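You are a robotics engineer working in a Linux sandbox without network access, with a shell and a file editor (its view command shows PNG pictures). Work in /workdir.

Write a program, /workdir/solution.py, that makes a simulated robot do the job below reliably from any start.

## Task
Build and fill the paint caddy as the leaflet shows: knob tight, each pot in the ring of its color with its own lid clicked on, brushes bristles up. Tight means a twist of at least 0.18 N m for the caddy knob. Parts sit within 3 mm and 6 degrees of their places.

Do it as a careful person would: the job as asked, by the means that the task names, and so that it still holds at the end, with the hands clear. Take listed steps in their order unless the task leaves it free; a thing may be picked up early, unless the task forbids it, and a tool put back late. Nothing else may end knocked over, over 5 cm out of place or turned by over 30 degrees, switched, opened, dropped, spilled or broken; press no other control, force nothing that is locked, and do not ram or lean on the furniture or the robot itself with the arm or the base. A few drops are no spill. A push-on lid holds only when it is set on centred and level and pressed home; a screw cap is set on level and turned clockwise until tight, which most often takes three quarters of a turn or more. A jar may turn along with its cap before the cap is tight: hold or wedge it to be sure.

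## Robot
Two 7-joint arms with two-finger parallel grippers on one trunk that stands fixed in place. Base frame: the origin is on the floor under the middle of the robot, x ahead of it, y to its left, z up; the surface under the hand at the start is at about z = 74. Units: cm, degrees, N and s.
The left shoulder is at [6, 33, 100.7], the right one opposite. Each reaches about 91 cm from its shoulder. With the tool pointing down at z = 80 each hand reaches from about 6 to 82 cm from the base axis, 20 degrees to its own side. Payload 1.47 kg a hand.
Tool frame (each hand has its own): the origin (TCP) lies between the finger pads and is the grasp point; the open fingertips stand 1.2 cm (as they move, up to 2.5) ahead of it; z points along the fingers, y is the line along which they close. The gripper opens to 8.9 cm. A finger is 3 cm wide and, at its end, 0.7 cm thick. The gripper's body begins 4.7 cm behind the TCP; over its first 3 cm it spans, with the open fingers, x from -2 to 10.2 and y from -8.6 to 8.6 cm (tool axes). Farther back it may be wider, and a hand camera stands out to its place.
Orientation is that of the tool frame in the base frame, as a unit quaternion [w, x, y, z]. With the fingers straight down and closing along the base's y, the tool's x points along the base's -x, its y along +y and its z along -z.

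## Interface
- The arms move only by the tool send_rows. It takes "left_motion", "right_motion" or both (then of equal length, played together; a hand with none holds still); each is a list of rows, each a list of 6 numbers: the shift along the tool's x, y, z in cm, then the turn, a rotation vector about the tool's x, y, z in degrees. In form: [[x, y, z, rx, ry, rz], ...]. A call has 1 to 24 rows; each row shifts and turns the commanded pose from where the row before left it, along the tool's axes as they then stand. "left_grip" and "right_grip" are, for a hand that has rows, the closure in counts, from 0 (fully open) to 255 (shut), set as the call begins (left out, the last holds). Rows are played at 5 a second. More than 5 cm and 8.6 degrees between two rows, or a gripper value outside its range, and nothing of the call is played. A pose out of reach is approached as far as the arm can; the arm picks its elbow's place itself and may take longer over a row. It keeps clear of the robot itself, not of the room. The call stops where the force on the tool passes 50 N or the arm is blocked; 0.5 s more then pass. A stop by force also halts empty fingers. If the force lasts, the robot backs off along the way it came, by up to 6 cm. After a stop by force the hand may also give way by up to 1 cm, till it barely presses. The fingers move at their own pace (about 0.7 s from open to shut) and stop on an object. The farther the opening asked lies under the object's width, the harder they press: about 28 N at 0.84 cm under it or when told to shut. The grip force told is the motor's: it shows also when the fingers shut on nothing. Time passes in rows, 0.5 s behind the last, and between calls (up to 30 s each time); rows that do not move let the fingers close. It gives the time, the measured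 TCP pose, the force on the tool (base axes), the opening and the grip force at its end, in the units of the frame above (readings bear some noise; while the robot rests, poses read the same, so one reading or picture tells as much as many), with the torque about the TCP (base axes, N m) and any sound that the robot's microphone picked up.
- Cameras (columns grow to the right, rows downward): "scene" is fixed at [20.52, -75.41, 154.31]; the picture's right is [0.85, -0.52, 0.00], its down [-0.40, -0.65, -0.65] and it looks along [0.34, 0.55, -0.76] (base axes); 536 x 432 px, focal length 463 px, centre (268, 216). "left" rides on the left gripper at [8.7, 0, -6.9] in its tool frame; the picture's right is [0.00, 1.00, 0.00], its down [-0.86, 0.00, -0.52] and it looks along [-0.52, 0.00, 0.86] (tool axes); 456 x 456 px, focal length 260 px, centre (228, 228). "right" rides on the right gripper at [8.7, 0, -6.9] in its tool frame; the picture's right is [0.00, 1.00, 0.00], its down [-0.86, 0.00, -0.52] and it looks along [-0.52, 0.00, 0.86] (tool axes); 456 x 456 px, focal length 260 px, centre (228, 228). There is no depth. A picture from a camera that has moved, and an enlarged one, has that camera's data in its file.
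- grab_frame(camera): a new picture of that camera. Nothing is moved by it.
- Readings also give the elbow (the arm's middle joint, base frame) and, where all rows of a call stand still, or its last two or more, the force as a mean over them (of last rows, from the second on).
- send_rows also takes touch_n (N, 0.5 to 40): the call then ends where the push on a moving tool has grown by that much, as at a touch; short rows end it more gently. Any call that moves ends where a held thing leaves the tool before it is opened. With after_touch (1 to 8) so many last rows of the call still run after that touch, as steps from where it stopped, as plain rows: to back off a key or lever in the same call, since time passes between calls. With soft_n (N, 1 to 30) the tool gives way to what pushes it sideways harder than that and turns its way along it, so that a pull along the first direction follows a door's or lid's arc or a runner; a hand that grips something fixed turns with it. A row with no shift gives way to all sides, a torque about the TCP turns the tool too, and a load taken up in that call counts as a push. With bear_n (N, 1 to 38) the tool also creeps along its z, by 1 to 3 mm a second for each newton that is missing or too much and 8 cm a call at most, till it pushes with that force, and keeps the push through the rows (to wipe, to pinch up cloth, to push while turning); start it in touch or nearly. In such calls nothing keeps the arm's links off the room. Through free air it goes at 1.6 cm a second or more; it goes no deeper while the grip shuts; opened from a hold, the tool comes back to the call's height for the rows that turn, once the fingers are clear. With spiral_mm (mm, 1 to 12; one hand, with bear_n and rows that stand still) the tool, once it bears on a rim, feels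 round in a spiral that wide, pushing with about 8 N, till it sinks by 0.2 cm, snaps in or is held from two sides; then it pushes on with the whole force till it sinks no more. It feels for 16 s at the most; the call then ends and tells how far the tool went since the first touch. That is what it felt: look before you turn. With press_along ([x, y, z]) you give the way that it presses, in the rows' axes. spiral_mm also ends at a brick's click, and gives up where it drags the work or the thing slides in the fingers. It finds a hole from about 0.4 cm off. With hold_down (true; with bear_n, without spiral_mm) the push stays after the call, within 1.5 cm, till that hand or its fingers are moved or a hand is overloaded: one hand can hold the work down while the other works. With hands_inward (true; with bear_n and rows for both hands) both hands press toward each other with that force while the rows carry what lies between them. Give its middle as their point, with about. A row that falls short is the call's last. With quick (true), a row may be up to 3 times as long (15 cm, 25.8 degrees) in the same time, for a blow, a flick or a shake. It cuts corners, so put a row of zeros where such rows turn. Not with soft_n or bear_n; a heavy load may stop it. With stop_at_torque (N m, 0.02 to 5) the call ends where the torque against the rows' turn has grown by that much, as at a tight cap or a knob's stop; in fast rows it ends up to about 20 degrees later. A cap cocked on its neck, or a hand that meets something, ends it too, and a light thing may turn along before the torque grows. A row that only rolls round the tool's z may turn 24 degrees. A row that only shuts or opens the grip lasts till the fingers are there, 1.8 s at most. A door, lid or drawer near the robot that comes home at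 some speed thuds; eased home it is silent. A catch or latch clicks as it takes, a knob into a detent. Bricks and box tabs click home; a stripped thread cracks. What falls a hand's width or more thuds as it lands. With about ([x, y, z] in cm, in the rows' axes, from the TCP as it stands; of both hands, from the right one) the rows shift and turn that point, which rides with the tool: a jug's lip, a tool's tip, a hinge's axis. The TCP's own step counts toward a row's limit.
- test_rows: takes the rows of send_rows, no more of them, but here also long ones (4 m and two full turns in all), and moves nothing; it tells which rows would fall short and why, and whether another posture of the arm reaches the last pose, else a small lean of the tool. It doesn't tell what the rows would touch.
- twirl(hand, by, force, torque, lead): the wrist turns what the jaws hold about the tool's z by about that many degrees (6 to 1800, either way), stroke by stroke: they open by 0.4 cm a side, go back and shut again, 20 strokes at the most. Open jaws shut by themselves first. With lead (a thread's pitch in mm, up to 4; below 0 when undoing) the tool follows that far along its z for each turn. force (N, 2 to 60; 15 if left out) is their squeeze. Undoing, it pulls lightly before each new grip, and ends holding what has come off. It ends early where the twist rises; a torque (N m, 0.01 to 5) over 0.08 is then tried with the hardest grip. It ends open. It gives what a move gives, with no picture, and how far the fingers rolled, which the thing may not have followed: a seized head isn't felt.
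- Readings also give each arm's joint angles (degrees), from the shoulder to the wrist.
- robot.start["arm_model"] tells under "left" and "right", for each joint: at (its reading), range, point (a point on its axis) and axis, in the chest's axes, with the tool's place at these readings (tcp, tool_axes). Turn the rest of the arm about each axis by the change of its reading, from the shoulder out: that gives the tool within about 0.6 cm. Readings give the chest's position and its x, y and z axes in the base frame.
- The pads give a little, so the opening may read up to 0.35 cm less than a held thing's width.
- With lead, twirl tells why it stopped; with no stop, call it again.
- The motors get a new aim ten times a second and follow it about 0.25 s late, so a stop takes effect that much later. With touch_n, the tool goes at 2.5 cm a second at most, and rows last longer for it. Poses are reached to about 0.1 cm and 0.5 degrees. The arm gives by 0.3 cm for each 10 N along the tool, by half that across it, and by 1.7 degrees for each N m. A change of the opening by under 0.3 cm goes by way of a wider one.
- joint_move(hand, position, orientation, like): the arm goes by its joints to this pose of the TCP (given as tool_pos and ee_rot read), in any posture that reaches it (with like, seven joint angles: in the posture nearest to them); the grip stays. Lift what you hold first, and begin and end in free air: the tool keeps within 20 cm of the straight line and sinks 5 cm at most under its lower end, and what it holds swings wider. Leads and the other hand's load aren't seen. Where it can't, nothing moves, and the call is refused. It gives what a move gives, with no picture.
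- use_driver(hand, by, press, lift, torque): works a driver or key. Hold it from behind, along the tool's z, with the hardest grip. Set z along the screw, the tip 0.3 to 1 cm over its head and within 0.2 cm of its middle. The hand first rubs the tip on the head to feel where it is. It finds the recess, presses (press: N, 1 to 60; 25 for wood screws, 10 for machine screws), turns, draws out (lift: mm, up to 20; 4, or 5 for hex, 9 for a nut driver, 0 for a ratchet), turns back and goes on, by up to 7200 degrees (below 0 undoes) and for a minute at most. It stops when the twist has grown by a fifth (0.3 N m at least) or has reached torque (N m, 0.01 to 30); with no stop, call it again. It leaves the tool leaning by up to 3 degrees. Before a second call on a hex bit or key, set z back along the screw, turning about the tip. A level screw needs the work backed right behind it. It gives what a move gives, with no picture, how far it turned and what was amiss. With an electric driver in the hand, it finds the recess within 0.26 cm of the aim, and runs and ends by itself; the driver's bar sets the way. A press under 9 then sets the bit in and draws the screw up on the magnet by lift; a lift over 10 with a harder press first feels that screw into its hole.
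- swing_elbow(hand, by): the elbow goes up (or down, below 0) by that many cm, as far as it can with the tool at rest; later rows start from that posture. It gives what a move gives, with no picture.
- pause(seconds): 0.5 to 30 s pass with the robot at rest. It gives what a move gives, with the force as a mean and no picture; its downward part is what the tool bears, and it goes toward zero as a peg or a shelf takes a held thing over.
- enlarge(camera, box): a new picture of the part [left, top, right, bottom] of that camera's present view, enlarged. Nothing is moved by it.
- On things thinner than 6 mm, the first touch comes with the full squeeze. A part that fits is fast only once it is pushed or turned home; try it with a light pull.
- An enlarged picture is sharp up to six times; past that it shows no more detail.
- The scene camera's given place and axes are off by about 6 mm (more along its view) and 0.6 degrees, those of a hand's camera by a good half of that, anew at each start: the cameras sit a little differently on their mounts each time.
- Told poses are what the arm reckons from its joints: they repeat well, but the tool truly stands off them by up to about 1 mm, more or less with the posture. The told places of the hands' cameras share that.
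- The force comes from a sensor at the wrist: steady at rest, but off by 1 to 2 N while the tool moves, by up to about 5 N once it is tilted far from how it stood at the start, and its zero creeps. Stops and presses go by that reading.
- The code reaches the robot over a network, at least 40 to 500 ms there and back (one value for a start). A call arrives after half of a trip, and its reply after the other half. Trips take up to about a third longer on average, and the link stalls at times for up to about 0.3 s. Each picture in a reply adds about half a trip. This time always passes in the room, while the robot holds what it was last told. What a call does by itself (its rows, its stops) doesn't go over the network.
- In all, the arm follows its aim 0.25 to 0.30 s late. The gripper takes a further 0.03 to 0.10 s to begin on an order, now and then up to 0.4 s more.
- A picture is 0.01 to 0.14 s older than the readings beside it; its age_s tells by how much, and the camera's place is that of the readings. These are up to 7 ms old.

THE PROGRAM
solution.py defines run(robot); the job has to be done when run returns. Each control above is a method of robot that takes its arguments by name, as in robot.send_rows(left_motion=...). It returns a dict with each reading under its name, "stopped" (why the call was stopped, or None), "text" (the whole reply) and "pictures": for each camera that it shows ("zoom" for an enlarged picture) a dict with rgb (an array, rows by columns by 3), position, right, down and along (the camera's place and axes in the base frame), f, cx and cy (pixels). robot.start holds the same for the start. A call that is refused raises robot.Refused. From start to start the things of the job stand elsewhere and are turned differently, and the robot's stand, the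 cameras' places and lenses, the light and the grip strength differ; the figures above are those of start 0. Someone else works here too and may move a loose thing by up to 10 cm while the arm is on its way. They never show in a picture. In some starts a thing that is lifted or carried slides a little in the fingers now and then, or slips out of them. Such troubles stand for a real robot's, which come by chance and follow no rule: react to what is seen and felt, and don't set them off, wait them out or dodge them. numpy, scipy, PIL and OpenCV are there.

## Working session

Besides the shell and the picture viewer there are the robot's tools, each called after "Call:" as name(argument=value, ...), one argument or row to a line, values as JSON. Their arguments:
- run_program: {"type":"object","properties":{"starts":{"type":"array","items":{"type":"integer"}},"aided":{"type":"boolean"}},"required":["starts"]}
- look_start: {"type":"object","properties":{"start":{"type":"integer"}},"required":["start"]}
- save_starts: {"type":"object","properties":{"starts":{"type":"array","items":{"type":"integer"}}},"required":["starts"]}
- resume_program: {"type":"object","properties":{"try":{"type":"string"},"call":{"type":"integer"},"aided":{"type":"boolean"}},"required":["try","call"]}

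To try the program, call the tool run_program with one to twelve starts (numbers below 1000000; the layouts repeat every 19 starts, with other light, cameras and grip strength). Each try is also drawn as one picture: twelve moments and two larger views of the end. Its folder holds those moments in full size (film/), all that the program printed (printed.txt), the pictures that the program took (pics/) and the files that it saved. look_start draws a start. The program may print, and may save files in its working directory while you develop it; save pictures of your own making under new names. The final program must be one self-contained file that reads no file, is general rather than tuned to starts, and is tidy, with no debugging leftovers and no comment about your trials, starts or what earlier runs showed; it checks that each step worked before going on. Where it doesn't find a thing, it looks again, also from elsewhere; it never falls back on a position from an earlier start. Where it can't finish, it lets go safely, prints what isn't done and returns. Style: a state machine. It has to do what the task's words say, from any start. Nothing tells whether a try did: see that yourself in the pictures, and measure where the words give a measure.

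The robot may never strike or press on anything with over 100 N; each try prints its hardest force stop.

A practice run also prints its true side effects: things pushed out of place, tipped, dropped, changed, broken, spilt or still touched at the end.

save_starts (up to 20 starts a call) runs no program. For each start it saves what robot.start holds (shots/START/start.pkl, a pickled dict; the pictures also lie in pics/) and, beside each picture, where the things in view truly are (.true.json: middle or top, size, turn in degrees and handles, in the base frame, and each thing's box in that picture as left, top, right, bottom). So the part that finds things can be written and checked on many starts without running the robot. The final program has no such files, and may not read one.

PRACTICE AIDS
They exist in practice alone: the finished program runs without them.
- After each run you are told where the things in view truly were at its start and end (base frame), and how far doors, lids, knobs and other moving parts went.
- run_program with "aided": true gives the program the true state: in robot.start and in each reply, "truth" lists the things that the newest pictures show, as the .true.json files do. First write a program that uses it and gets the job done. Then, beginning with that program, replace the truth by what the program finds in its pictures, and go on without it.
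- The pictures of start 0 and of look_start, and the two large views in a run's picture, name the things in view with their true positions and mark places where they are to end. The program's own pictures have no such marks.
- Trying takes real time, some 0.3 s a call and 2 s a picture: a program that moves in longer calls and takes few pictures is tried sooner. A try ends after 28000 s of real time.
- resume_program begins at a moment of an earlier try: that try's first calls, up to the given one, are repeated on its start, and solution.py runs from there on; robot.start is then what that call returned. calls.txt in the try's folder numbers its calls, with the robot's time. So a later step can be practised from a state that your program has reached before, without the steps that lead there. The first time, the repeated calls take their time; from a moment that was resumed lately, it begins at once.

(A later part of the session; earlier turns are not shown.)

```bash
cd /workdir && cat dev/z_debug.py dev/lib.py dev/mont.py && cat /tmp/t7.py && ls runs && ls runs/013_start4 | head -30
```

```text
# ---- development tail
import pickle as _pk, time as _time, traceback as _tb
np.set_printoptions(precision=2, suppress=True, linewidth=220)
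_D = {'t': 0.0, 'f': None, 'pic': 0, 'truth': {}, 'job': None}
def _log(*a):
    if _D['f'] is None: _D['f'] = open('log.txt', 'w')
    print(f"{_D['t']:6.1f}", *a, file=_D['f'], flush=True)
class _Robot:
    def __init__(s, r): s.r = r; s.start = r.start; s.Refused = r.Refused; s.n = 0
    def __getattr__(s, name):
        f = getattr(s.r, name)
        def call(**kw):
            s.n += 1
            try: r = f(**kw)
            except s.r.Refused as e:
                _log(f'   #{s.n}', name, 'REFUSED', e); raise
            _D['t'] = r.get('time_s', _D['t'])
            t = r.get('truth')
            if t:
                for x in (t['things'] if isinstance(t, dict) else t): _D['truth'].setdefault(x['name'], []).append(x)
            if name in ('grab_frame', 'enlarge'): _D['pic'] = s.n; return r
            h = kw.get('hand') or ('left' if 'left_motion' in kw else 'right')
            if h + '_tool_pos' in r:
                extra = [l[:70] for l in r['text'].split('\n') if l.startswith(('heard', 'fingers', 'strokes'))]
                opts = {k: v for k, v in kw.items() if not k.endswith('motion') and k not in ('hand', 'position', 'orientation', 'like')}
                _log(f'   #{s.n}', name[:5], h[0], len(kw.get(h + '_motion', [])), opts or '', 'p', r[h + '_tool_pos'], 'F', r[h + '_wrist_force'], 'M', r[h + '_moment'][2], 'o', r[h + '_opening'], 'ez', r[h + '_elbow'][2], 'J', [round(j) for j in r[h + '_joint angles']], (r['stopped'] or '')[:110], extra or '')
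            return r
        return call
def _wrap_state(name):
    f = getattr(Job, name)
    def g(self):
        _log(name.upper(), self.part or ''); c = _time.process_time()
        out = f(self)
        if name == 'choose' and out is State.APPROACH:
            p = self.plan
            _log('  plan', p.part, p.hand.name, 'cost', round(p.cost, 1), 'lean', round(bearing((-p.grasp[2, 2], p.grasp[0, 2]))), 'at', p.start[:2, 3], 'yaw', round(yaw_of(p.start)), '->', round(yaw_of(p.target)), 'base' if p.carrier else 'table', 'cpu', round(_time.process_time() - c, 1))
        if name == 'calibrate':
            _log('  mounts', [h.mount_error for h in self.hands], 'parts', [(str(p), None if p.place is None else p.pose[:2, 3].round(1).tolist()) for p in self.bench.parts])
        _D.setdefault('states', []).append((self.robot.n, out.name, _snapshot(self)))
        return out
    setattr(Job, name, g)
def _snapshot(j):
    b = j.bench; T = [b.base, b.rack, b.leaflet] + b.parts; ix = lambda t: None if t is None else T.index(t)
    p = j.plan
    return dict(things=[(t.place, ix(t.carrier)) for t in T], mounts=[h.mount_error for h in j.hands], skews=[h.skew for h in j.hands], hand=None if j.hand is None else j.hands.index(j.hand), part=ix(j.part), held=ix(j.held),
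                plan=None if p is None else dict(vars(p), part=ix(p.part), hand=j.hands.index(p.hand), carrier=ix(p.carrier)))
def _restore(j, s):
    b = j.bench; T = [b.base, b.rack, b.leaflet] + b.parts; th = lambda i: None if i is None else T[i]
    for t, (pl, c) in zip(T, s['things']): t.place, t.carrier = pl, th(c)
    for h, m, k in zip(j.hands, s['mounts'], s['skews']): h.mount_error, h.skew = m, k
    j.hand = None if s['hand'] is None else j.hands[s['hand']]; j.part, j.held = th(s['part']), th(s['held'])
    if s['plan']: j.plan = Plan(**dict(s['plan'], part=th(s['plan']['part']), hand=j.hands[s['plan']['hand']], carrier=th(s['plan']['carrier'])))
for _s in State:
    if _s is not State.FINISH: _wrap_state(_s.name.lower())
_names = {id(v): k for k, v in list(globals().items()) if isinstance(v, Shape)}
_locate = locate
def locate(view, shape, frame, spans, play, pivot=None, others=(), keep=3):
    m = _locate(view, shape, frame, spans, play, pivot, others, keep)
    if hasattr(view, 'n') and _D['job'].bench.leaflet.place is not None:
        d = turn_of(m.pose @ inverse(frame))
        _log(f'      fit {_names.get(id(shape))} pic#{view.n} s{m.support:.2f} v{m.seen:.2f} at', m.pose[:3, 3], 'shift', m.pose[:3, 3] - frame[:3, 3], 'turn', d, 'tilt', round(tilt_of(m.pose), 1))
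        _D.setdefault('fits', []).append(dict(n=view.n, shape=_names.get(id(shape)), frame=frame, pose=m.pose, spans=spans, play=play, pivot=pivot, others=[(_names.get(id(s)), f) for s, f in others]))
    return m
_look = Hand.look
def _look2(self, points=None, box=None):
    v = _look(self, points, box); v.n = _D['pic']
    _D.setdefault('views', {})[v.n] = dict(hand=self.name, told=v.told, f=v.f, centre=v.centre, opening=v.opening, mount=self.mount_error)
    return v
Hand.look = _look2
_hold = Job.measure_hold
def _hold2(self):
    g = self.plan.grasp; _hold(self); a, b = inverse(g), inverse(self.plan.grasp)
    _log('      hold: origin in tool', b[:3, 3], 'change', b[:3, 3] - a[:3, 3], 'turn', turn_of(b @ inverse(a)))
Job.measure_hold = _hold2
_recover = Job.recover
def _recover2(self, trouble):
    _log('TROUBLE', trouble); return _recover(self, trouble)
Job.recover = _recover2
def run(robot):
    j = _D['job'] = Job(_Robot(robot))
    try:
        if 'RESUME' in globals(): RESUME(j)
        j.run()
    except Exception:
        _log(_tb.format_exc()); print(_tb.format_exc()[-900:])
    finally:
        _pk.dump({k: _D.get(k) for k in ('states', 'fits', 'views', 'truth')}, open('log.pkl', 'wb'))
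import glob,pickle,json,sys,time,os
for _f in sorted(glob.glob('/workdir/src/[a-y]_*.py')): exec(compile(open(_f).read(),_f,'exec'))
np.set_printoptions(precision=2,suppress=True,linewidth=200)
def logviews(run,err=None):
    out={}
    for d in pickle.load(open(f'/workdir/runs/{run}/log.pkl','rb')):
        if d['cam']=='scene': continue
        out[d['name']]=View(d,d['st'][d['cam']+'_opening'],np.zeros(6) if err is None else np.array(err[d['cam']]))
        out[d['name']].hand=d['cam']
    return out
def truth(s):
    T={};n=0;seen=set()
    for f in glob.glob(f'/workdir/shots/{s%19}/pics/*.true.json'):
        for t in json.load(open(f))['things']:
            k=t['name']
            if k=='chubby brush':
                if tuple(t['centre']) in seen: continue
                seen.add(tuple(t['centre'])); k=f'brush {n}'; n+=1
            T[k]=standing(*t['centre'][:2],t['yaw'],t['foot_top_z'][0])
    return T
def overlay(v,items,k=1,others=(),mask=False):
    im=cv2.resize(v.rgb,None,fx=k,fy=k,interpolation=cv2.INTER_CUBIC).copy()
    if mask:
        m=cv2.resize(v.free,None,fx=k,fy=k,interpolation=cv2.INTER_NEAREST)<.5; im[m]=im[m]//2+np.array([60,0,60],np.uint8)
    for it in items:
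        shape,fr=it[:2]
        P,_,_=edges_of(v,shape,fr,others)
        if not len(P): continue
        for u in (v.project(P)+.5)*k-.5:
            c,r=int(round(u[0])),int(round(u[1]))
            if 0<=c<im.shape[1]-1 and 0<=r<im.shape[0]-1: im[r:r+(2 if k>1 else 1),c:c+(2 if k>1 else 1)]=(0,255,0)
        if len(it)>2:
            u=v.project(fr[:3,3])*k; cv2.putText(im,it[2],(int(u[0])+8,int(u[1])-10),0,.4,(255,255,0),1)
    return im
def sheet(ims,out='/tmp/a.png',cols=4):
    ims=list(ims)
    while len(ims)%cols: ims.append(0*ims[0])
    cv2.imwrite(out,np.vstack([np.hstack(ims[i:i+cols]) for i in range(0,len(ims),cols)])[:,:,::-1])
import sys,glob,os
from PIL import Image, ImageDraw
def mont(files,out,cols=3,size=None):
    ims=[Image.open(f).convert('RGB') for f in files]
    if size: ims=[i.resize((size,int(size*i.height/i.width)),Image.LANCZOS) for i in ims]
    w=max(i.width for i in ims);h=max(i.height for i in ims)
    W=Image.new('RGB',(w*min(cols,len(ims)),h*((len(ims)+cols-1)//cols)))
    for k,(i,f) in enumerate(zip(ims,files)):
        ImageDraw.Draw(i).text((3,3),os.path.basename(f),fill=(255,255,0))
        W.paste(i,(k%cols*w,k//cols*h))
    W.save(out)
if __name__=='__main__':
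    cols=int(os.environ.get('C',3)); size=int(os.environ.get('S',0))
    mont(sys.argv[2:],sys.argv[1],cols,size)
exec(open('/workdir/dev/lib.py').read())
L=pickle.load(open('/workdir/dev/layouts.pkl','rb'))
arms=[Arm(1),Arm(-1)]
def lean_of(g): return round(bearing((-g[2,2],g[0,2])))
for s in map(int,sys.argv[1:]):
    d=L[s]; B=Bench(); B.base.place,B.rack.place,B.leaflet.place=d['base'],d['rack'],d['leaflet']
    for p,f in zip(B.parts,d['parts']): p.place=f
    t0=time.time(); out=[]
    while B.missing():
        kind=B.missing()[0].kind; cands=[p for p in B.missing() if p.kind is kind]
        pl=next_plan(B,arms,cands)
        if not pl:
            p=cands[0]
            out.append(f'\n    !!{p} at {p.pose[:2,3].round()}\n'); p.place,p.carrier=B.seat(p),B.base; continue
        p=pl.part
        goal=shifted(pl.target,Z*((kind.gates[0]-kind.seat)*bool(pl.carrier)+2.5))@pl.grasp
        O=B.obstacles(p)
        r=pl.hand.route(pl.start@pl.grasp,goal,kind.width,O,apply(inverse(pl.grasp),p.shape.skin))
        c1=clearance(pl.hand.body(pl.start@pl.grasp,kind.width+PICK_GAP),O,2); c2=clearance(pl.hand.body(shifted(pl.target,Z*(release_height(kind,pl.grasp)-kind.seat)*bool(pl.carrier))@pl.grasp,kind.width+RELEASE_GAP),O,2)
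        if pl.cost>5 or not r or min(c1,c2)<.45: out.append(f"{p.colour[0]+kind.name[0]}{'LR'[pl.hand.side<0]}{lean_of(pl.grasp)}{'' if pl.carrier else '>'}:{pl.cost:.1f}({c1:.1f},{c2:.1f})"+(f"/{r[0][-1][2,3]-pl.grasp[2,3]-TABLE:.0f}" if r else '/NOROUTE'))
        p.place,p.carrier=pl.place,pl.carrier
    print(s,B.base.pose[:2,3].round(),round(time.time()-t0),'s',' '.join(out),flush=True)
002_start12
003_start12
004_start12
005_start12
006_start12
007_start12
008_start12
009_start12
010_start0
010_start1
010_start2
010_start3
011_start10
011_start11
011_start13
011_start14
011_start15
011_start17
011_start4
011_start5
011_start6
011_start7
011_start8
011_start9
012_start12
013_start12
013_start4
calls.txt
film
film.png
log.pkl
log.txt
pics
printed.txt
solution.py
```

```bash
cd /workdir && cut -c1-200 runs/013_start4/log.txt | head -150
```

```text
   0.0 SURVEY 
   1.3    #1 send_ l 3  p [44.56, 23.73, 108.06] F [0.3, -0.1, -0.1] M 0.0 o 8.88 ez 128.91 J [69, -24, -45, 114, -17, 84, -151]  
   5.4    #2 joint l 0  p [37.98, 39.99, 105.99] F [0.0, -0.2, 0.1] M 0.0 o 8.88 ez 128.5 J [5, -30, -13, 129, -7, 81, 5]  
   7.1    #3 send_ r 4  p [44.71, -11.89, 108.0] F [0.2, -0.1, -0.1] M 0.0 o 8.88 ez 130.41 J [42, -8, -13, 106, -2, 81, -150]  
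  11.0    #4 joint r 0  p [38.02, -40.04, 105.94] F [0.1, 0.2, -0.2] M 0.01 o 8.88 ez 128.8 J [-10, -30, -2, 129, -1, 80, -1]  
  13.3    #5 send_ l 7  p [44.99, 27.96, 109.03] F [-0.2, 0.2, -0.1] M -0.01 o 8.88 ez 128.2 J [11, -33, -2, 133, -5, 60, 11]  
  17.6    #9 send_ l 10  p [68.12, 28.17, 108.86] F [-0.1, 0.1, -0.3] M 0.0 o 8.88 ez 128.1 J [9, 13, -5, 88, -1, 59, 5]  
  22.1    #13 send_ l 11  p [56.24, 6.07, 109.06] F [-0.1, 0.0, -0.2] M -0.01 o 8.88 ez 129.49 J [26, 4, 7, 98, -13, 62, 37]  
  27.4    #17 send_ l 15  p [38.17, 40.11, 106.04] F [0.0, -0.1, -0.1] M 0.0 o 8.88 ez 128.4 J [11, -31, -18, 129, -9, 81, 7]  
  29.5    #18 send_ r 6  p [44.95, -33.94, 109.04] F [1.1, 0.4, 0.8] M -0.03 o 8.88 ez 128.1 J [-4, -33, 2, 134, 2, 60, -3]  
  33.8    #22 send_ r 10  p [68.13, -34.1, 108.92] F [0.9, 0.2, 0.5] M -0.02 o 8.88 ez 128.2 J [-4, 13, 3, 88, 0, 60, 0]  
  38.3    #26 send_ r 11  p [55.96, -12.16, 109.02] F [1.5, 0.3, 0.6] M -0.02 o 8.88 ez 130.2 J [11, -2, 14, 105, -9, 59, 29]  
  43.4    #30 send_ r 14  p [38.19, -40.16, 105.87] F [0.3, 0.3, -0.3] M -0.01 o 8.88 ez 128.68 J [-1, -30, -9, 129, -4, 80, 2]  
  43.4 CALIBRATE 
  60.3    #31 send_ l 24  p [48.08, 20.8, 97.82] F [-0.2, 0.2, 0.0] M 0.0 o 8.88 ez 130.38 J [33, -6, -17, 122, -2, 64, -58]  
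  63.8    #32 send_ l 13  p [56.93, 3.47, 97.76] F [-0.2, 0.1, -0.1] M 0.0 o 8.88 ez 125.52 J [38, 24, -10, 84, 4, 73, -112]  
  69.9    #34 send_ l 24  p [55.08, 4.46, 97.9] F [0.2, 0.1, -0.1] M -0.01 o 8.88 ez 129.41 J [47, 6, -18, 115, 3, 40, -2]  
  71.0    #35 send_ l 1  p [55.08, 4.46, 97.89] F [0.1, 0.2, -0.1] M -0.01 o 8.88 ez 129.41 J [47, 6, -18, 115, 3, 40, -2]  
  77.1    #37 send_ l 24  p [56.86, 3.41, 97.89] F [-0.1, 0.2, -0.2] M 0.0 o 8.88 ez 125.19 J [54, 26, -31, 85, 13, 73, 102]  
  78.2    #38 send_ l 1  p [56.86, 3.41, 97.89] F [-0.2, 0.2, -0.2] M 0.0 o 8.88 ez 125.19 J [54, 26, -31, 85, 13, 73, 102]  
  78.2       fit BASE pic#33 s0.91 v1.00 at [57.09  3.32 73.45] shift [ 0.3   0.01 -0.55] turn [0.08 0.47 0.66] tilt 0.5
  78.2       fit BASE pic#36 s0.92 v1.00 at [56.73  2.63 73.37] shift [-0.06 -0.68 -0.63] turn [-0.75  0.16  0.44] tilt 0.8
  78.2       fit BASE pic#39 s0.91 v1.00 at [57.36  2.43 73.48] shift [ 0.57 -0.88 -0.52] turn [-0.11 -0.65  0.68] tilt 0.7
  78.2       fit BASE pic#40 s0.92 v1.00 at [57.07  2.83 73.96] shift [ 0.28 -0.48 -0.04] turn [-0.02 -0.03  0.39] tilt 0.0
  85.0    #41 send_ l 24  p [38.13, 40.19, 101.81] F [0.1, 0.0, -0.2] M 0.0 o 8.88 ez 125.39 J [40, -41, -40, 134, -26, 80, 22]  
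  86.7    #42 send_ l 4  p [38.16, 40.26, 105.83] F [-0.1, 0.2, -0.3] M 0.0 o 8.88 ez 125.6 J [42, -41, -38, 128, -24, 86, 22]  
  92.4    #43 send_ r 24  p [47.62, -18.66, 98.08] F [0.2, -0.2, -0.3] M 0.0 o 8.88 ez 130.41 J [22, -6, -3, 121, 0, 65, -56]  
  96.0    #44 send_ r 14  p [57.05, 2.78, 98.11] F [-0.1, 0.0, -0.4] M 0.0 o 8.88 ez 123.0 J [29, 32, 9, 72, -5, 77, -107]  
 102.2    #46 send_ r 24  p [55.38, 1.58, 97.94] F [1.4, 0.2, 1.2] M 0.04 o 8.88 ez 128.4 J [38, 11, -3, 108, 1, 41, -1]  
 103.3    #47 send_ r 1  p [55.38, 1.58, 97.94] F [1.4, 0.0, 1.0] M 0.04 o 8.88 ez 128.4 J [38, 11, -3, 108, 1, 41, -1]  
 109.4    #49 send_ r 24  p [57.13, 2.74, 97.94] F [0.2, -0.1, -0.2] M 0.0 o 8.88 ez 122.6 J [48, 33, -19, 71, 10, 78, 104]  
 110.5    #50 send_ r 1  p [57.13, 2.74, 97.95] F [0.3, 0.1, -0.5] M 0.0 o 8.88 ez 122.6 J [48, 33, -19, 71, 10, 78, 104]  
 110.5       fit BASE pic#45 s0.94 v1.00 at [57.06  2.86 74.1 ] shift [-0.01  0.03  0.14] turn [-0.3  -0.02 -0.46] tilt 0.3
 110.5       fit BASE pic#48 s0.95 v1.00 at [56.73  3.09 74.02] shift [-0.34  0.26  0.06] turn [ 0.15  0.35 -0.38] tilt 0.3
 110.5       fit BASE pic#51 s0.93 v1.00 at [57.09  3.28 74.09] shift [0.02 0.45 0.12] turn [ 0.22 -0.05 -0.48] tilt 0.2
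 110.5       fit BASE pic#52 s0.91 v1.00 at [57.    3.08 74.  ] shift [-0.07  0.25 -0.  ] turn [-0.    0.01 -0.31] tilt 0.0
 110.5   mounts [array([-0.01, -0.15, -0.61, -0.18, -0.6 , -0.05]), array([ 0.01, -0.1 ,  0.01,  0.19,  0.26, -0.05])] parts [('grey spacer', [67.3, 44.0]), ('black brush holder', [83.7, 30.1]), ('bro
 110.5 CHOOSE 
 110.5   plan grey spacer left cost 3.2 lean 0 at [67.26 43.97] yaw 7 -> -30 base cpu 0.5
 110.5 APPROACH grey spacer
 128.2    #53 send_ r 24  p [37.93, -40.06, 101.77] F [0.1, 0.3, -0.2] M -0.01 o 8.88 ez 126.62 J [31, -37, -34, 135, -20, 78, 17]  
 129.9    #54 send_ r 4  p [37.98, -40.09, 105.84] F [0.2, -0.2, -0.1] M -0.01 o 8.88 ez 126.71 J [33, -37, -33, 129, -19, 84, 17]  
 135.6    #55 send_ l 24 {'left_grip': 143} p [67.25, 44.18, 85.32] F [0.1, 0.2, -0.1] M 0.0 o 3.88 ez 118.19 J [136, -47, -131, 84, -37, 66, 18]  
 136.8    #56 send_ l 2 {'left_grip': 143} p [67.24, 44.18, 85.34] F [0.0, 0.3, 0.0] M 0.0 o 3.88 ez 118.19 J [136, -47, -131, 84, -37, 66, 18]  
 136.8       fit SPACER pic#57 s0.73 v1.00 at [67.16 44.09 74.01] shift [-0.03 -0.01  0.01] turn [0. 0. 0.] tilt 0.0
 136.8 GRASP grey spacer
 139.2    #58 send_ l 3  p [67.27, 44.21, 82.81] F [-0.3, -0.1, -0.2] M 0.0 o 3.88 ez 117.18 J [135, -49, -132, 85, -39, 64, 19]  
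 139.2       fit SPACER pic#59 s0.69 v1.00 at [67.17 44.08 74.04] shift [ 0.02 -0.01  0.04] turn [0. 0. 0.] tilt 0.0
 141.2    #60 send_ l 3  p [67.28, 44.18, 82.81] F [-0.1, 0.3, 0.1] M 0.0 o 3.88 ez 117.18 J [135, -49, -132, 85, -39, 64, 18]  
 143.5    #61 send_ l 3 {'touch_n': 5} p [67.34, 44.26, 80.28] F [0.0, 0.1, 0.1] M 0.0 o 3.88 ez 116.19 J [136, -51, -133, 85, -41, 62, 20]  
 144.7    #62 send_ l 1 {'left_grip': 255} p [67.34, 44.25, 80.28] F [0.0, 0.2, 0.3] M 0.0 o 2.2 ez 116.19 J [136, -51, -133, 85, -41, 62, 20]  
 144.7 CARRY grey spacer
 150.5    #63 send_ l 24  p [58.13, 8.08, 97.85] F [-0.1, 0.4, -0.4] M 0.0 o 2.2 ez 123.11 J [158, -36, -115, 87, -33, 78, 20]  
 152.5    #64 send_ l 6  p [56.88, 3.2, 96.77] F [-0.2, 0.3, -0.3] M 0.01 o 2.2 ez 122.09 J [166, -39, -117, 84, -35, 78, 21]  
 152.5 ALIGN grey spacer
 152.5       fit SPACER pic#65 s0.63 v1.00 at [56.81  3.09 90.6 ] shift [ 0.03 -0.01  0.12] turn [-0.15 -0.25 -0.  ] tilt 0.5
 152.5       hold: origin in tool [ 0.05 -0.01  6.23] change [ 0.05 -0.01 -0.16] turn [-0.  0.  0.]
 152.5       fit BASE pic#66 s0.91 v0.98 at [56.98  2.82 74.01] shift [-0.01 -0.27  0.01] turn [-0.04  0.02  0.27] tilt 0.0
 155.1    #67 send_ l 3  p [57.12, 2.98, 95.06] F [-0.1, 0.2, -0.1] M 0.0 o 2.2 ez 121.5 J [166, -40, -118, 85, -36, 77, 22]  
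 155.1       fit SPACER pic#68 s0.67 v1.00 at [57.02  2.83 88.88] shift [-0.01  0.   -0.03] turn [-0.2  -0.21  0.  ] tilt 0.4
 155.1       hold: origin in tool [ 0.05 -0.01  6.23] change [ 0.  0. -0.] turn [-0.  0.  0.]
 155.1       fit BASE pic#69 s0.91 v0.97 at [57.    2.81 74.  ] shift [ 0.01 -0.01 -0.  ] turn [-0.05  0.02 -0.01] tilt 0.0
 157.6    #70 send_ l 3  p [57.01, 2.93, 95.07] F [-0.2, 0.2, -0.4] M 0.0 o 2.2 ez 121.61 J [166, -40, -117, 86, -36, 76, 22]  
 157.6 INSERT grey spacer
 163.3    #71 send_ l 24 {'touch_n': 4} p [57.07, 3.0, 89.47] F [-0.3, 0.3, -0.5] M 0.0 o 2.2 ez 120.12 J [166, -44, -120, 90, -40, 71, 24]  
 167.0    #72 send_ l 14 {'touch_n': 4} p [57.09, 2.97, 83.73] F [-0.1, 0.0, -0.1] M 0.0 o 2.2 ez 118.4 J [168, -47, -124, 93, -43, 64, 26]  
 167.0 RELEASE grey spacer
 168.2    #73 send_ l 1 {'left_grip': 160} p [57.1, 2.97, 83.77] F [-0.1, 0.0, 0.1] M 0.0 o 3.32 ez 118.5 J [168, -47, -124, 93, -43, 64, 26]  
 170.1    #74 send_ l 5  p [57.0, 2.94, 92.43] F [0.1, 0.2, 0.1] M 0.0 o 3.32 ez 121.12 J [167, -41, -119, 88, -37, 74, 23]  
 170.1 CHECK grey spacer
 170.1       fit BASE pic#75 s0.90 v0.98 at [57.01  2.85 74.  ] shift [0.01 0.04 0.  ] turn [-0.05  0.02  0.02] tilt 0.1
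 170.1       fit SPACER pic#76 s0.91 v0.87 at [57.    2.82 75.94] shift [-0.01 -0.03  0.14] turn [-0.25  0.05  0.  ] tilt 0.3
 170.1 CHOOSE grey spacer
 170.1   plan black brush holder left cost 4.3 lean 30 at [83.72 30.14] yaw 39 -> 0 base cpu 0.0
 170.1 APPROACH black brush holder
 176.9    #77 send_ l 24 {'left_grip': 143} p [83.68, 30.14, 85.77] F [0.2, 0.1, 0.0] M 0.0 o 3.92 ez 109.99 J [169, -64, -140, 54, -67, 61, 73]  
 178.0    #78 send_ l 1 {'left_grip': 143} p [83.71, 30.14, 85.73] F [0.1, -0.1, -0.2] M 0.01 o 3.92 ez 109.99 J [169, -64, -140, 54, -67, 61, 72]  
 178.0       fit HOLDER pic#79 s0.66 v0.89 at [83.74 30.36 74.  ] shift [-0. -0. -0.] turn [0.   0.   0.01] tilt 0.0
 178.0 GRASP black brush holder
 180.6    #80 send_ l 4  p [83.71, 30.36, 79.86] F [0.3, 0.0, 0.1] M 0.02 o 3.92 ez 107.32 J [168, -70, -138, 54, -73, 58, 76]  
 180.6       fit HOLDER pic#81 s0.64 v0.73 at [83.72 30.37 74.04] shift [-0.02  0.01  0.04] turn [0. 0. 0.] tilt 0.0
 182.7    #82 send_ l 3  p [83.72, 30.37, 79.86] F [0.2, 0.0, 0.1] M 0.01 o 3.92 ez 107.32 J [168, -70, -138, 54, -73, 58, 76]  
 184.8    #83 send_ l 3 {'touch_n': 5} p [83.68, 30.36, 77.66] F [0.2, -0.1, 0.1] M 0.02 o 3.92 ez 106.29 J [168, -71, -139, 54, -74, 56, 78]  
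 186.2    #84 send_ l 1 {'left_grip': 255} p [83.67, 30.35, 77.66] F [0.1, 0.0, -0.1] M 0.01 o 2.32 ez 106.29 J [168, -71, -139, 54, -74, 56, 78]  
 186.2 CARRY black brush holder
 192.0    #85 send_ l 24  p [58.56, 4.88, 95.35] F [-0.1, 0.2, 0.0] M 0.0 o 2.32 ez 125.89 J [150, -28, -109, 112, -63, 50, 76]  
 193.8    #86 send_ l 5  p [56.92, 3.07, 94.42] F [-0.1, 0.2, 0.0] M -0.01 o 2.32 ez 125.9 J [151, -28, -108, 114, -64, 48, 77]  
 193.8 ALIGN black brush holder
 193.8       fit HOLDER pic#87 s0.70 v0.51 at [57.04  2.95 90.72] shift [0.06 0.01 0.  ] turn [-0.09 -1.15 -0.05] tilt 1.0
 193.8       hold: origin in tool [-1.67 -0.01  3.39] change [ 0.06 -0.01 -0.01] turn [-0. -0.  0.]
 193.8       fit BASE pic#88 s0.91 v0.60 at [56.99  2.84 74.  ] shift [-0.02 -0.01 -0.  ] turn [-0.02  0.01 -0.05] tilt 0.0
 196.4    #89 send_ l 3  p [56.83, 3.0, 92.51] F [-0.1, 0.2, -0.1] M 0.0 o 2.32 ez 125.41 J [153, -29, -111, 115, -67, 47, 79]  
 196.4       fit HOLDER pic#90 s0.72 v0.52 at [56.96  2.89 88.8 ] shift [ 0.01 -0.   -0.03] turn [-0.14 -0.89 -0.08] tilt 0.8
 196.4       hold: origin in tool [-1.66 -0.01  3.38] change [ 0.01  0.   -0.01] turn [ 0. -0.  0.]
 196.4       fit BASE pic#91 s0.91 v0.59 at [57.    2.86 74.01] shift [0.   0.02 0.01] turn [-0.02  0.01 -0.02] tilt 0.0
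 198.9    #92 send_ l 3  p [56.82, 3.0, 92.61] F [0.2, 0.2, -0.1] M 0.0 o 2.32 ez 125.49 J [153, -29, -111, 115, -67, 47, 80]  
 198.9 INSERT black brush holder
 203.7    #93 send_ l 24 {'touch_n': 4} p [56.87, 3.0, 89.91] F [0.0, 0.7, 0.3] M 0.0 o 2.32 ez 124.61 J [156, -31, -114, 115, -72, 46, 83] stopped in row 20 (left hand): the force on the tool changed
 205.4    #94 send_ l 4  p [56.9, 2.9, 94.13] F [0.3, 0.2, 0.1] M -0.02 o 2.32 ez 125.69 J [151, -28, -108, 114, -65, 49, 78]  
 205.4 ALIGN black brush holder
 205.4       fit HOLDER pic#95 s0.73 v0.52 at [57.02  2.81 90.41] shift [ 0.01  0.   -0.05] turn [-0.1  -0.96 -0.06] tilt 1.0
 205.4       hold: origin in tool [-1.67 -0.01  3.39] change [-0.01 -0.    0.01] turn [ 0. -0.  0.]
 205.4       fit BASE pic#96 s0.90 v0.60 at [56.98  2.84 73.98] shift [-0.01 -0.01 -0.02] turn [-0.02  0.01  0.02] tilt 0.0
 207.9    #97 send_ l 3  p [56.88, 2.96, 92.62] F [0.1, 0.1, 0.0] M 0.01 o 2.32 ez 125.3 J [153, -30, -110, 114, -68, 48, 79]  
 207.9       fit HOLDER pic#98 s0.70 v0.52 at [56.99  2.86 88.89] shift [ 0.01 -0.   -0.03] turn [-0.13 -0.91 -0.08] tilt 0.9
 207.9       hold: origin in tool [-1.66 -0.01  3.38] change [ 0.    0.   -0.01] turn [0. 0. 0.]
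 207.9       fit BASE pic#99 s0.91 v0.60 at [56.98  2.85 73.98] shift [-0.    0.01 -0.02] turn [-0.03  0.01 -0.04] tilt 0.0
 210.4    #100 send_ l 3  p [56.87, 2.95, 92.6] F [0.0, 0.0, -0.2] M 0.01 o 2.32 ez 125.3 J [153, -30, -110, 114, -68, 48, 79]  
 210.4 INSERT black brush holder
 216.1    #101 send_ l 24 {'touch_n': 4} p [56.84, 3.03, 87.03] F [1.0, 0.4, 0.1] M 0.02 o 2.32 ez 123.5 J [157, -35, -116, 116, -77, 45, 87]  
 219.3    #102 send_ l 13 {'touch_n': 4} p [56.82, 3.02, 84.6] F [1.0, 1.1, 0.6] M 0.01 o 2.32 ez 122.7 J [160, -37, -120, 116, -81, 44, 90] stopped in row 12 (left hand): the force on the tool change
 219.3 RELEASE black brush holder
 220.6    #103 send_ l 1 {'left_grip': 160} p [56.79, 2.98, 84.59] F [0.4, 0.4, 0.0] M -0.02 o 3.36 ez 122.58 J [160, -37, -120, 116, -81, 44, 90]  
 222.5    #104 send_ l 5  p [56.85, 2.92, 92.86] F [0.2, 0.1, 0.1] M 0.0 o 3.36 ez 125.31 J [152, -30, -109, 115, -68, 48, 80]  
 222.5 CHECK black brush holder
 222.5       fit BASE pic#105 s0.91 v0.66 at [56.98  2.85 74.  ] shift [-0. -0. -0.] turn [-0.02  0.01  0.02] tilt 0.0
 222.5       fit HOLDER pic#106 s0.64 v0.77 at [56.97  2.86 81.05] shift [-0.01  0.01  0.06] turn [ 0.22  0.05 -0.32] tilt 0.2
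 222.5 CHOOSE black brush holder
 222.5   plan brown carrying grip left cost 1.1 lean 0 at [42.38 11.16] yaw -30 -> -30 base cpu 0.2
 222.5 APPROACH brown carrying grip
 227.7    #107 send_ l 15 {'left_grip': 132} p [42.46, 11.32, 85.46] F [0.2, 0.2, -0.1] M 0.0 o 4.24 ez 123.21 J [125, -40, -89, 132, -48, 59, 36]  
 227.7       fit GRIP pic#108 s0.87 v1.00 at [42.19 11.29 73.99] shift [ 0.03 -0.02 -0.01] turn [0. 0. 0.] tilt 0.0
 227.7 GRASP brown carrying grip
 230.1    #109 send_ l 4  p [42.29, 11.45, 81.56] F [-0.1, -0.1, 0.1] M 0.0 o 4.24 ez 122.31 J [130, -41, -97, 134, -53, 55, 38]  
 230.1       fit GRIP pic#110 s0.81 v1.00 at [42.2  11.32 73.99] shift [ 0.    0.03 -0.01] turn [0. 0. 0.] tilt 0.0
 232.0    #111 send_ l 3  p [42.32, 11.36, 81.58] F [0.1, 0.0, 0.1] M 0.0 o 4.24 ez 122.4 J [130, -41, -97, 134, -53, 54, 39]  
 234.5    #112 send_ l 4 {'touch_n': 5} p [42.41, 11.44, 78.16] F [0.3, 0.1, -0.1] M 0.0 o 4.24 ez 121.29 J [135, -43, -105, 134, -58, 51, 41]  
 235.8    #113 send_ l 1 {'left_grip': 255} p [42.42, 11.44, 78.17] F [0.2, -0.1, 0.0] M 0.0 o 2.56 ez 121.29 J [135, -43, -104, 134, -58, 51, 41]  
 235.8 CARRY brown carrying grip
 240.4    #114 send_ l 19  p [57.04, 2.92, 94.7] F [0.0, -0.2, -0.1] M 0.0 o 2.56 ez 119.6 J [163, -47, -108, 85, -45, 80, 26]  
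 240.4 ALIGN brown carrying grip
 240.4       fit GRIP pic#115 s0.77 v1.00 at [56.92  2.8  90.53] shift [0.01 0.01 0.05] turn [-0.03 -0.19 -0.  ] tilt 0.3
 240.4       hold: origin in tool [ 0.01 -0.01  4.23] change [ 0.01 -0.01 -0.06] turn [ 0. -0.  0.]
 240.4       fit BASE pic#116 s0.90 v0.88 at [56.96  2.8  74.  ] shift [-0.02 -0.05  0.  ] turn [-0.04  0.02  0.04] tilt 0.0
 243.0    #117 send_ l 3  p [57.08, 3.04, 92.98] F [0.0, 0.1, -0.3] M 0.0 o 2.56 ez 119.2 J [162, -48, -109, 87, -46, 78, 27]  
 243.0       fit GRIP pic#118 s0.76 v1.00 at [56.98  2.91 88.84] shift [-0.    0.   -0.01] turn [-0.12 -0.17 -0.  ] tilt 0.3
 243.0       hold: origin in tool [ 0.01 -0.01  4.23] change [-0.  0.  0.] turn [ 0. -0.  0.]
 243.0       fit BASE pic#119 s0.89 v0.85 at [56.98  2.83 74.01] shift [0.02 0.03 0.01] turn [-0.04  0.02 -0.01] tilt 0.0
 245.5    #120 send_ l 3  p [57.12, 2.93, 93.08] F [0.2, 0.0, -0.2] M 0.0 o 2.56 ez 119.01 J [163, -48, -109, 86, -45, 79, 26]  
 245.5 INSERT brown carrying grip
 251.2    #121 send_ l 24 {'touch_n': 4} p [57.05, 2.94, 87.49] F [0.1, -0.2, -0.2] M 0.0 o 2.56 ez 117.6 J [162, -51, -112, 91, -49, 73, 29]  
 253.5    #122 send_ l 9 {'touch_n': 4} p [57.09, 2.97, 86.97] F [0.1, 0.1, 0.4] M 0.0 o 2.56 ez 117.4 J [162, -52, -112, 91, -50, 72, 29] stopped in row 8 (left hand): the force on the tool changed b
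 253.5 RELEASE brown carrying grip
 254.8    #123 send_ l 1 {'left_grip': 149} p [57.08, 2.96, 86.96] F [0.0, 0.0, -0.1] M 0.0 o 3.72 ez 117.4 J [162, -52, -112, 91, -50, 72, 29]  
 256.5    #124 send_ l 4  p [57.08, 3.01, 92.33] F [-0.1, 0.0, -0.4] M 0.0 o 3.72 ez 118.89 J [162, -48, -109, 87, -46, 78, 28]  
 256.5 CHECK brown carrying grip
 256.5       fit BASE pic#125 s0.90 v0.84 at [56.97  2.85 74.01] shift [-0.    0.02  0.01] turn [-0.06  0.02  0.03] tilt 0.1
 256.5       fit GRIP pic#126 s0.76 v0.97 at [56.99  2.83 82.82] shift [ 0.02 -0.02  0.01] turn [-0.42 -0.11  0.  ] tilt 0.5
 256.5 CHOOSE brown carrying grip
 256.5   plan gold knob left cost 0.9 lean 0 at [63.11 20.11] yaw -38 -> -30 base cpu 0.1
```

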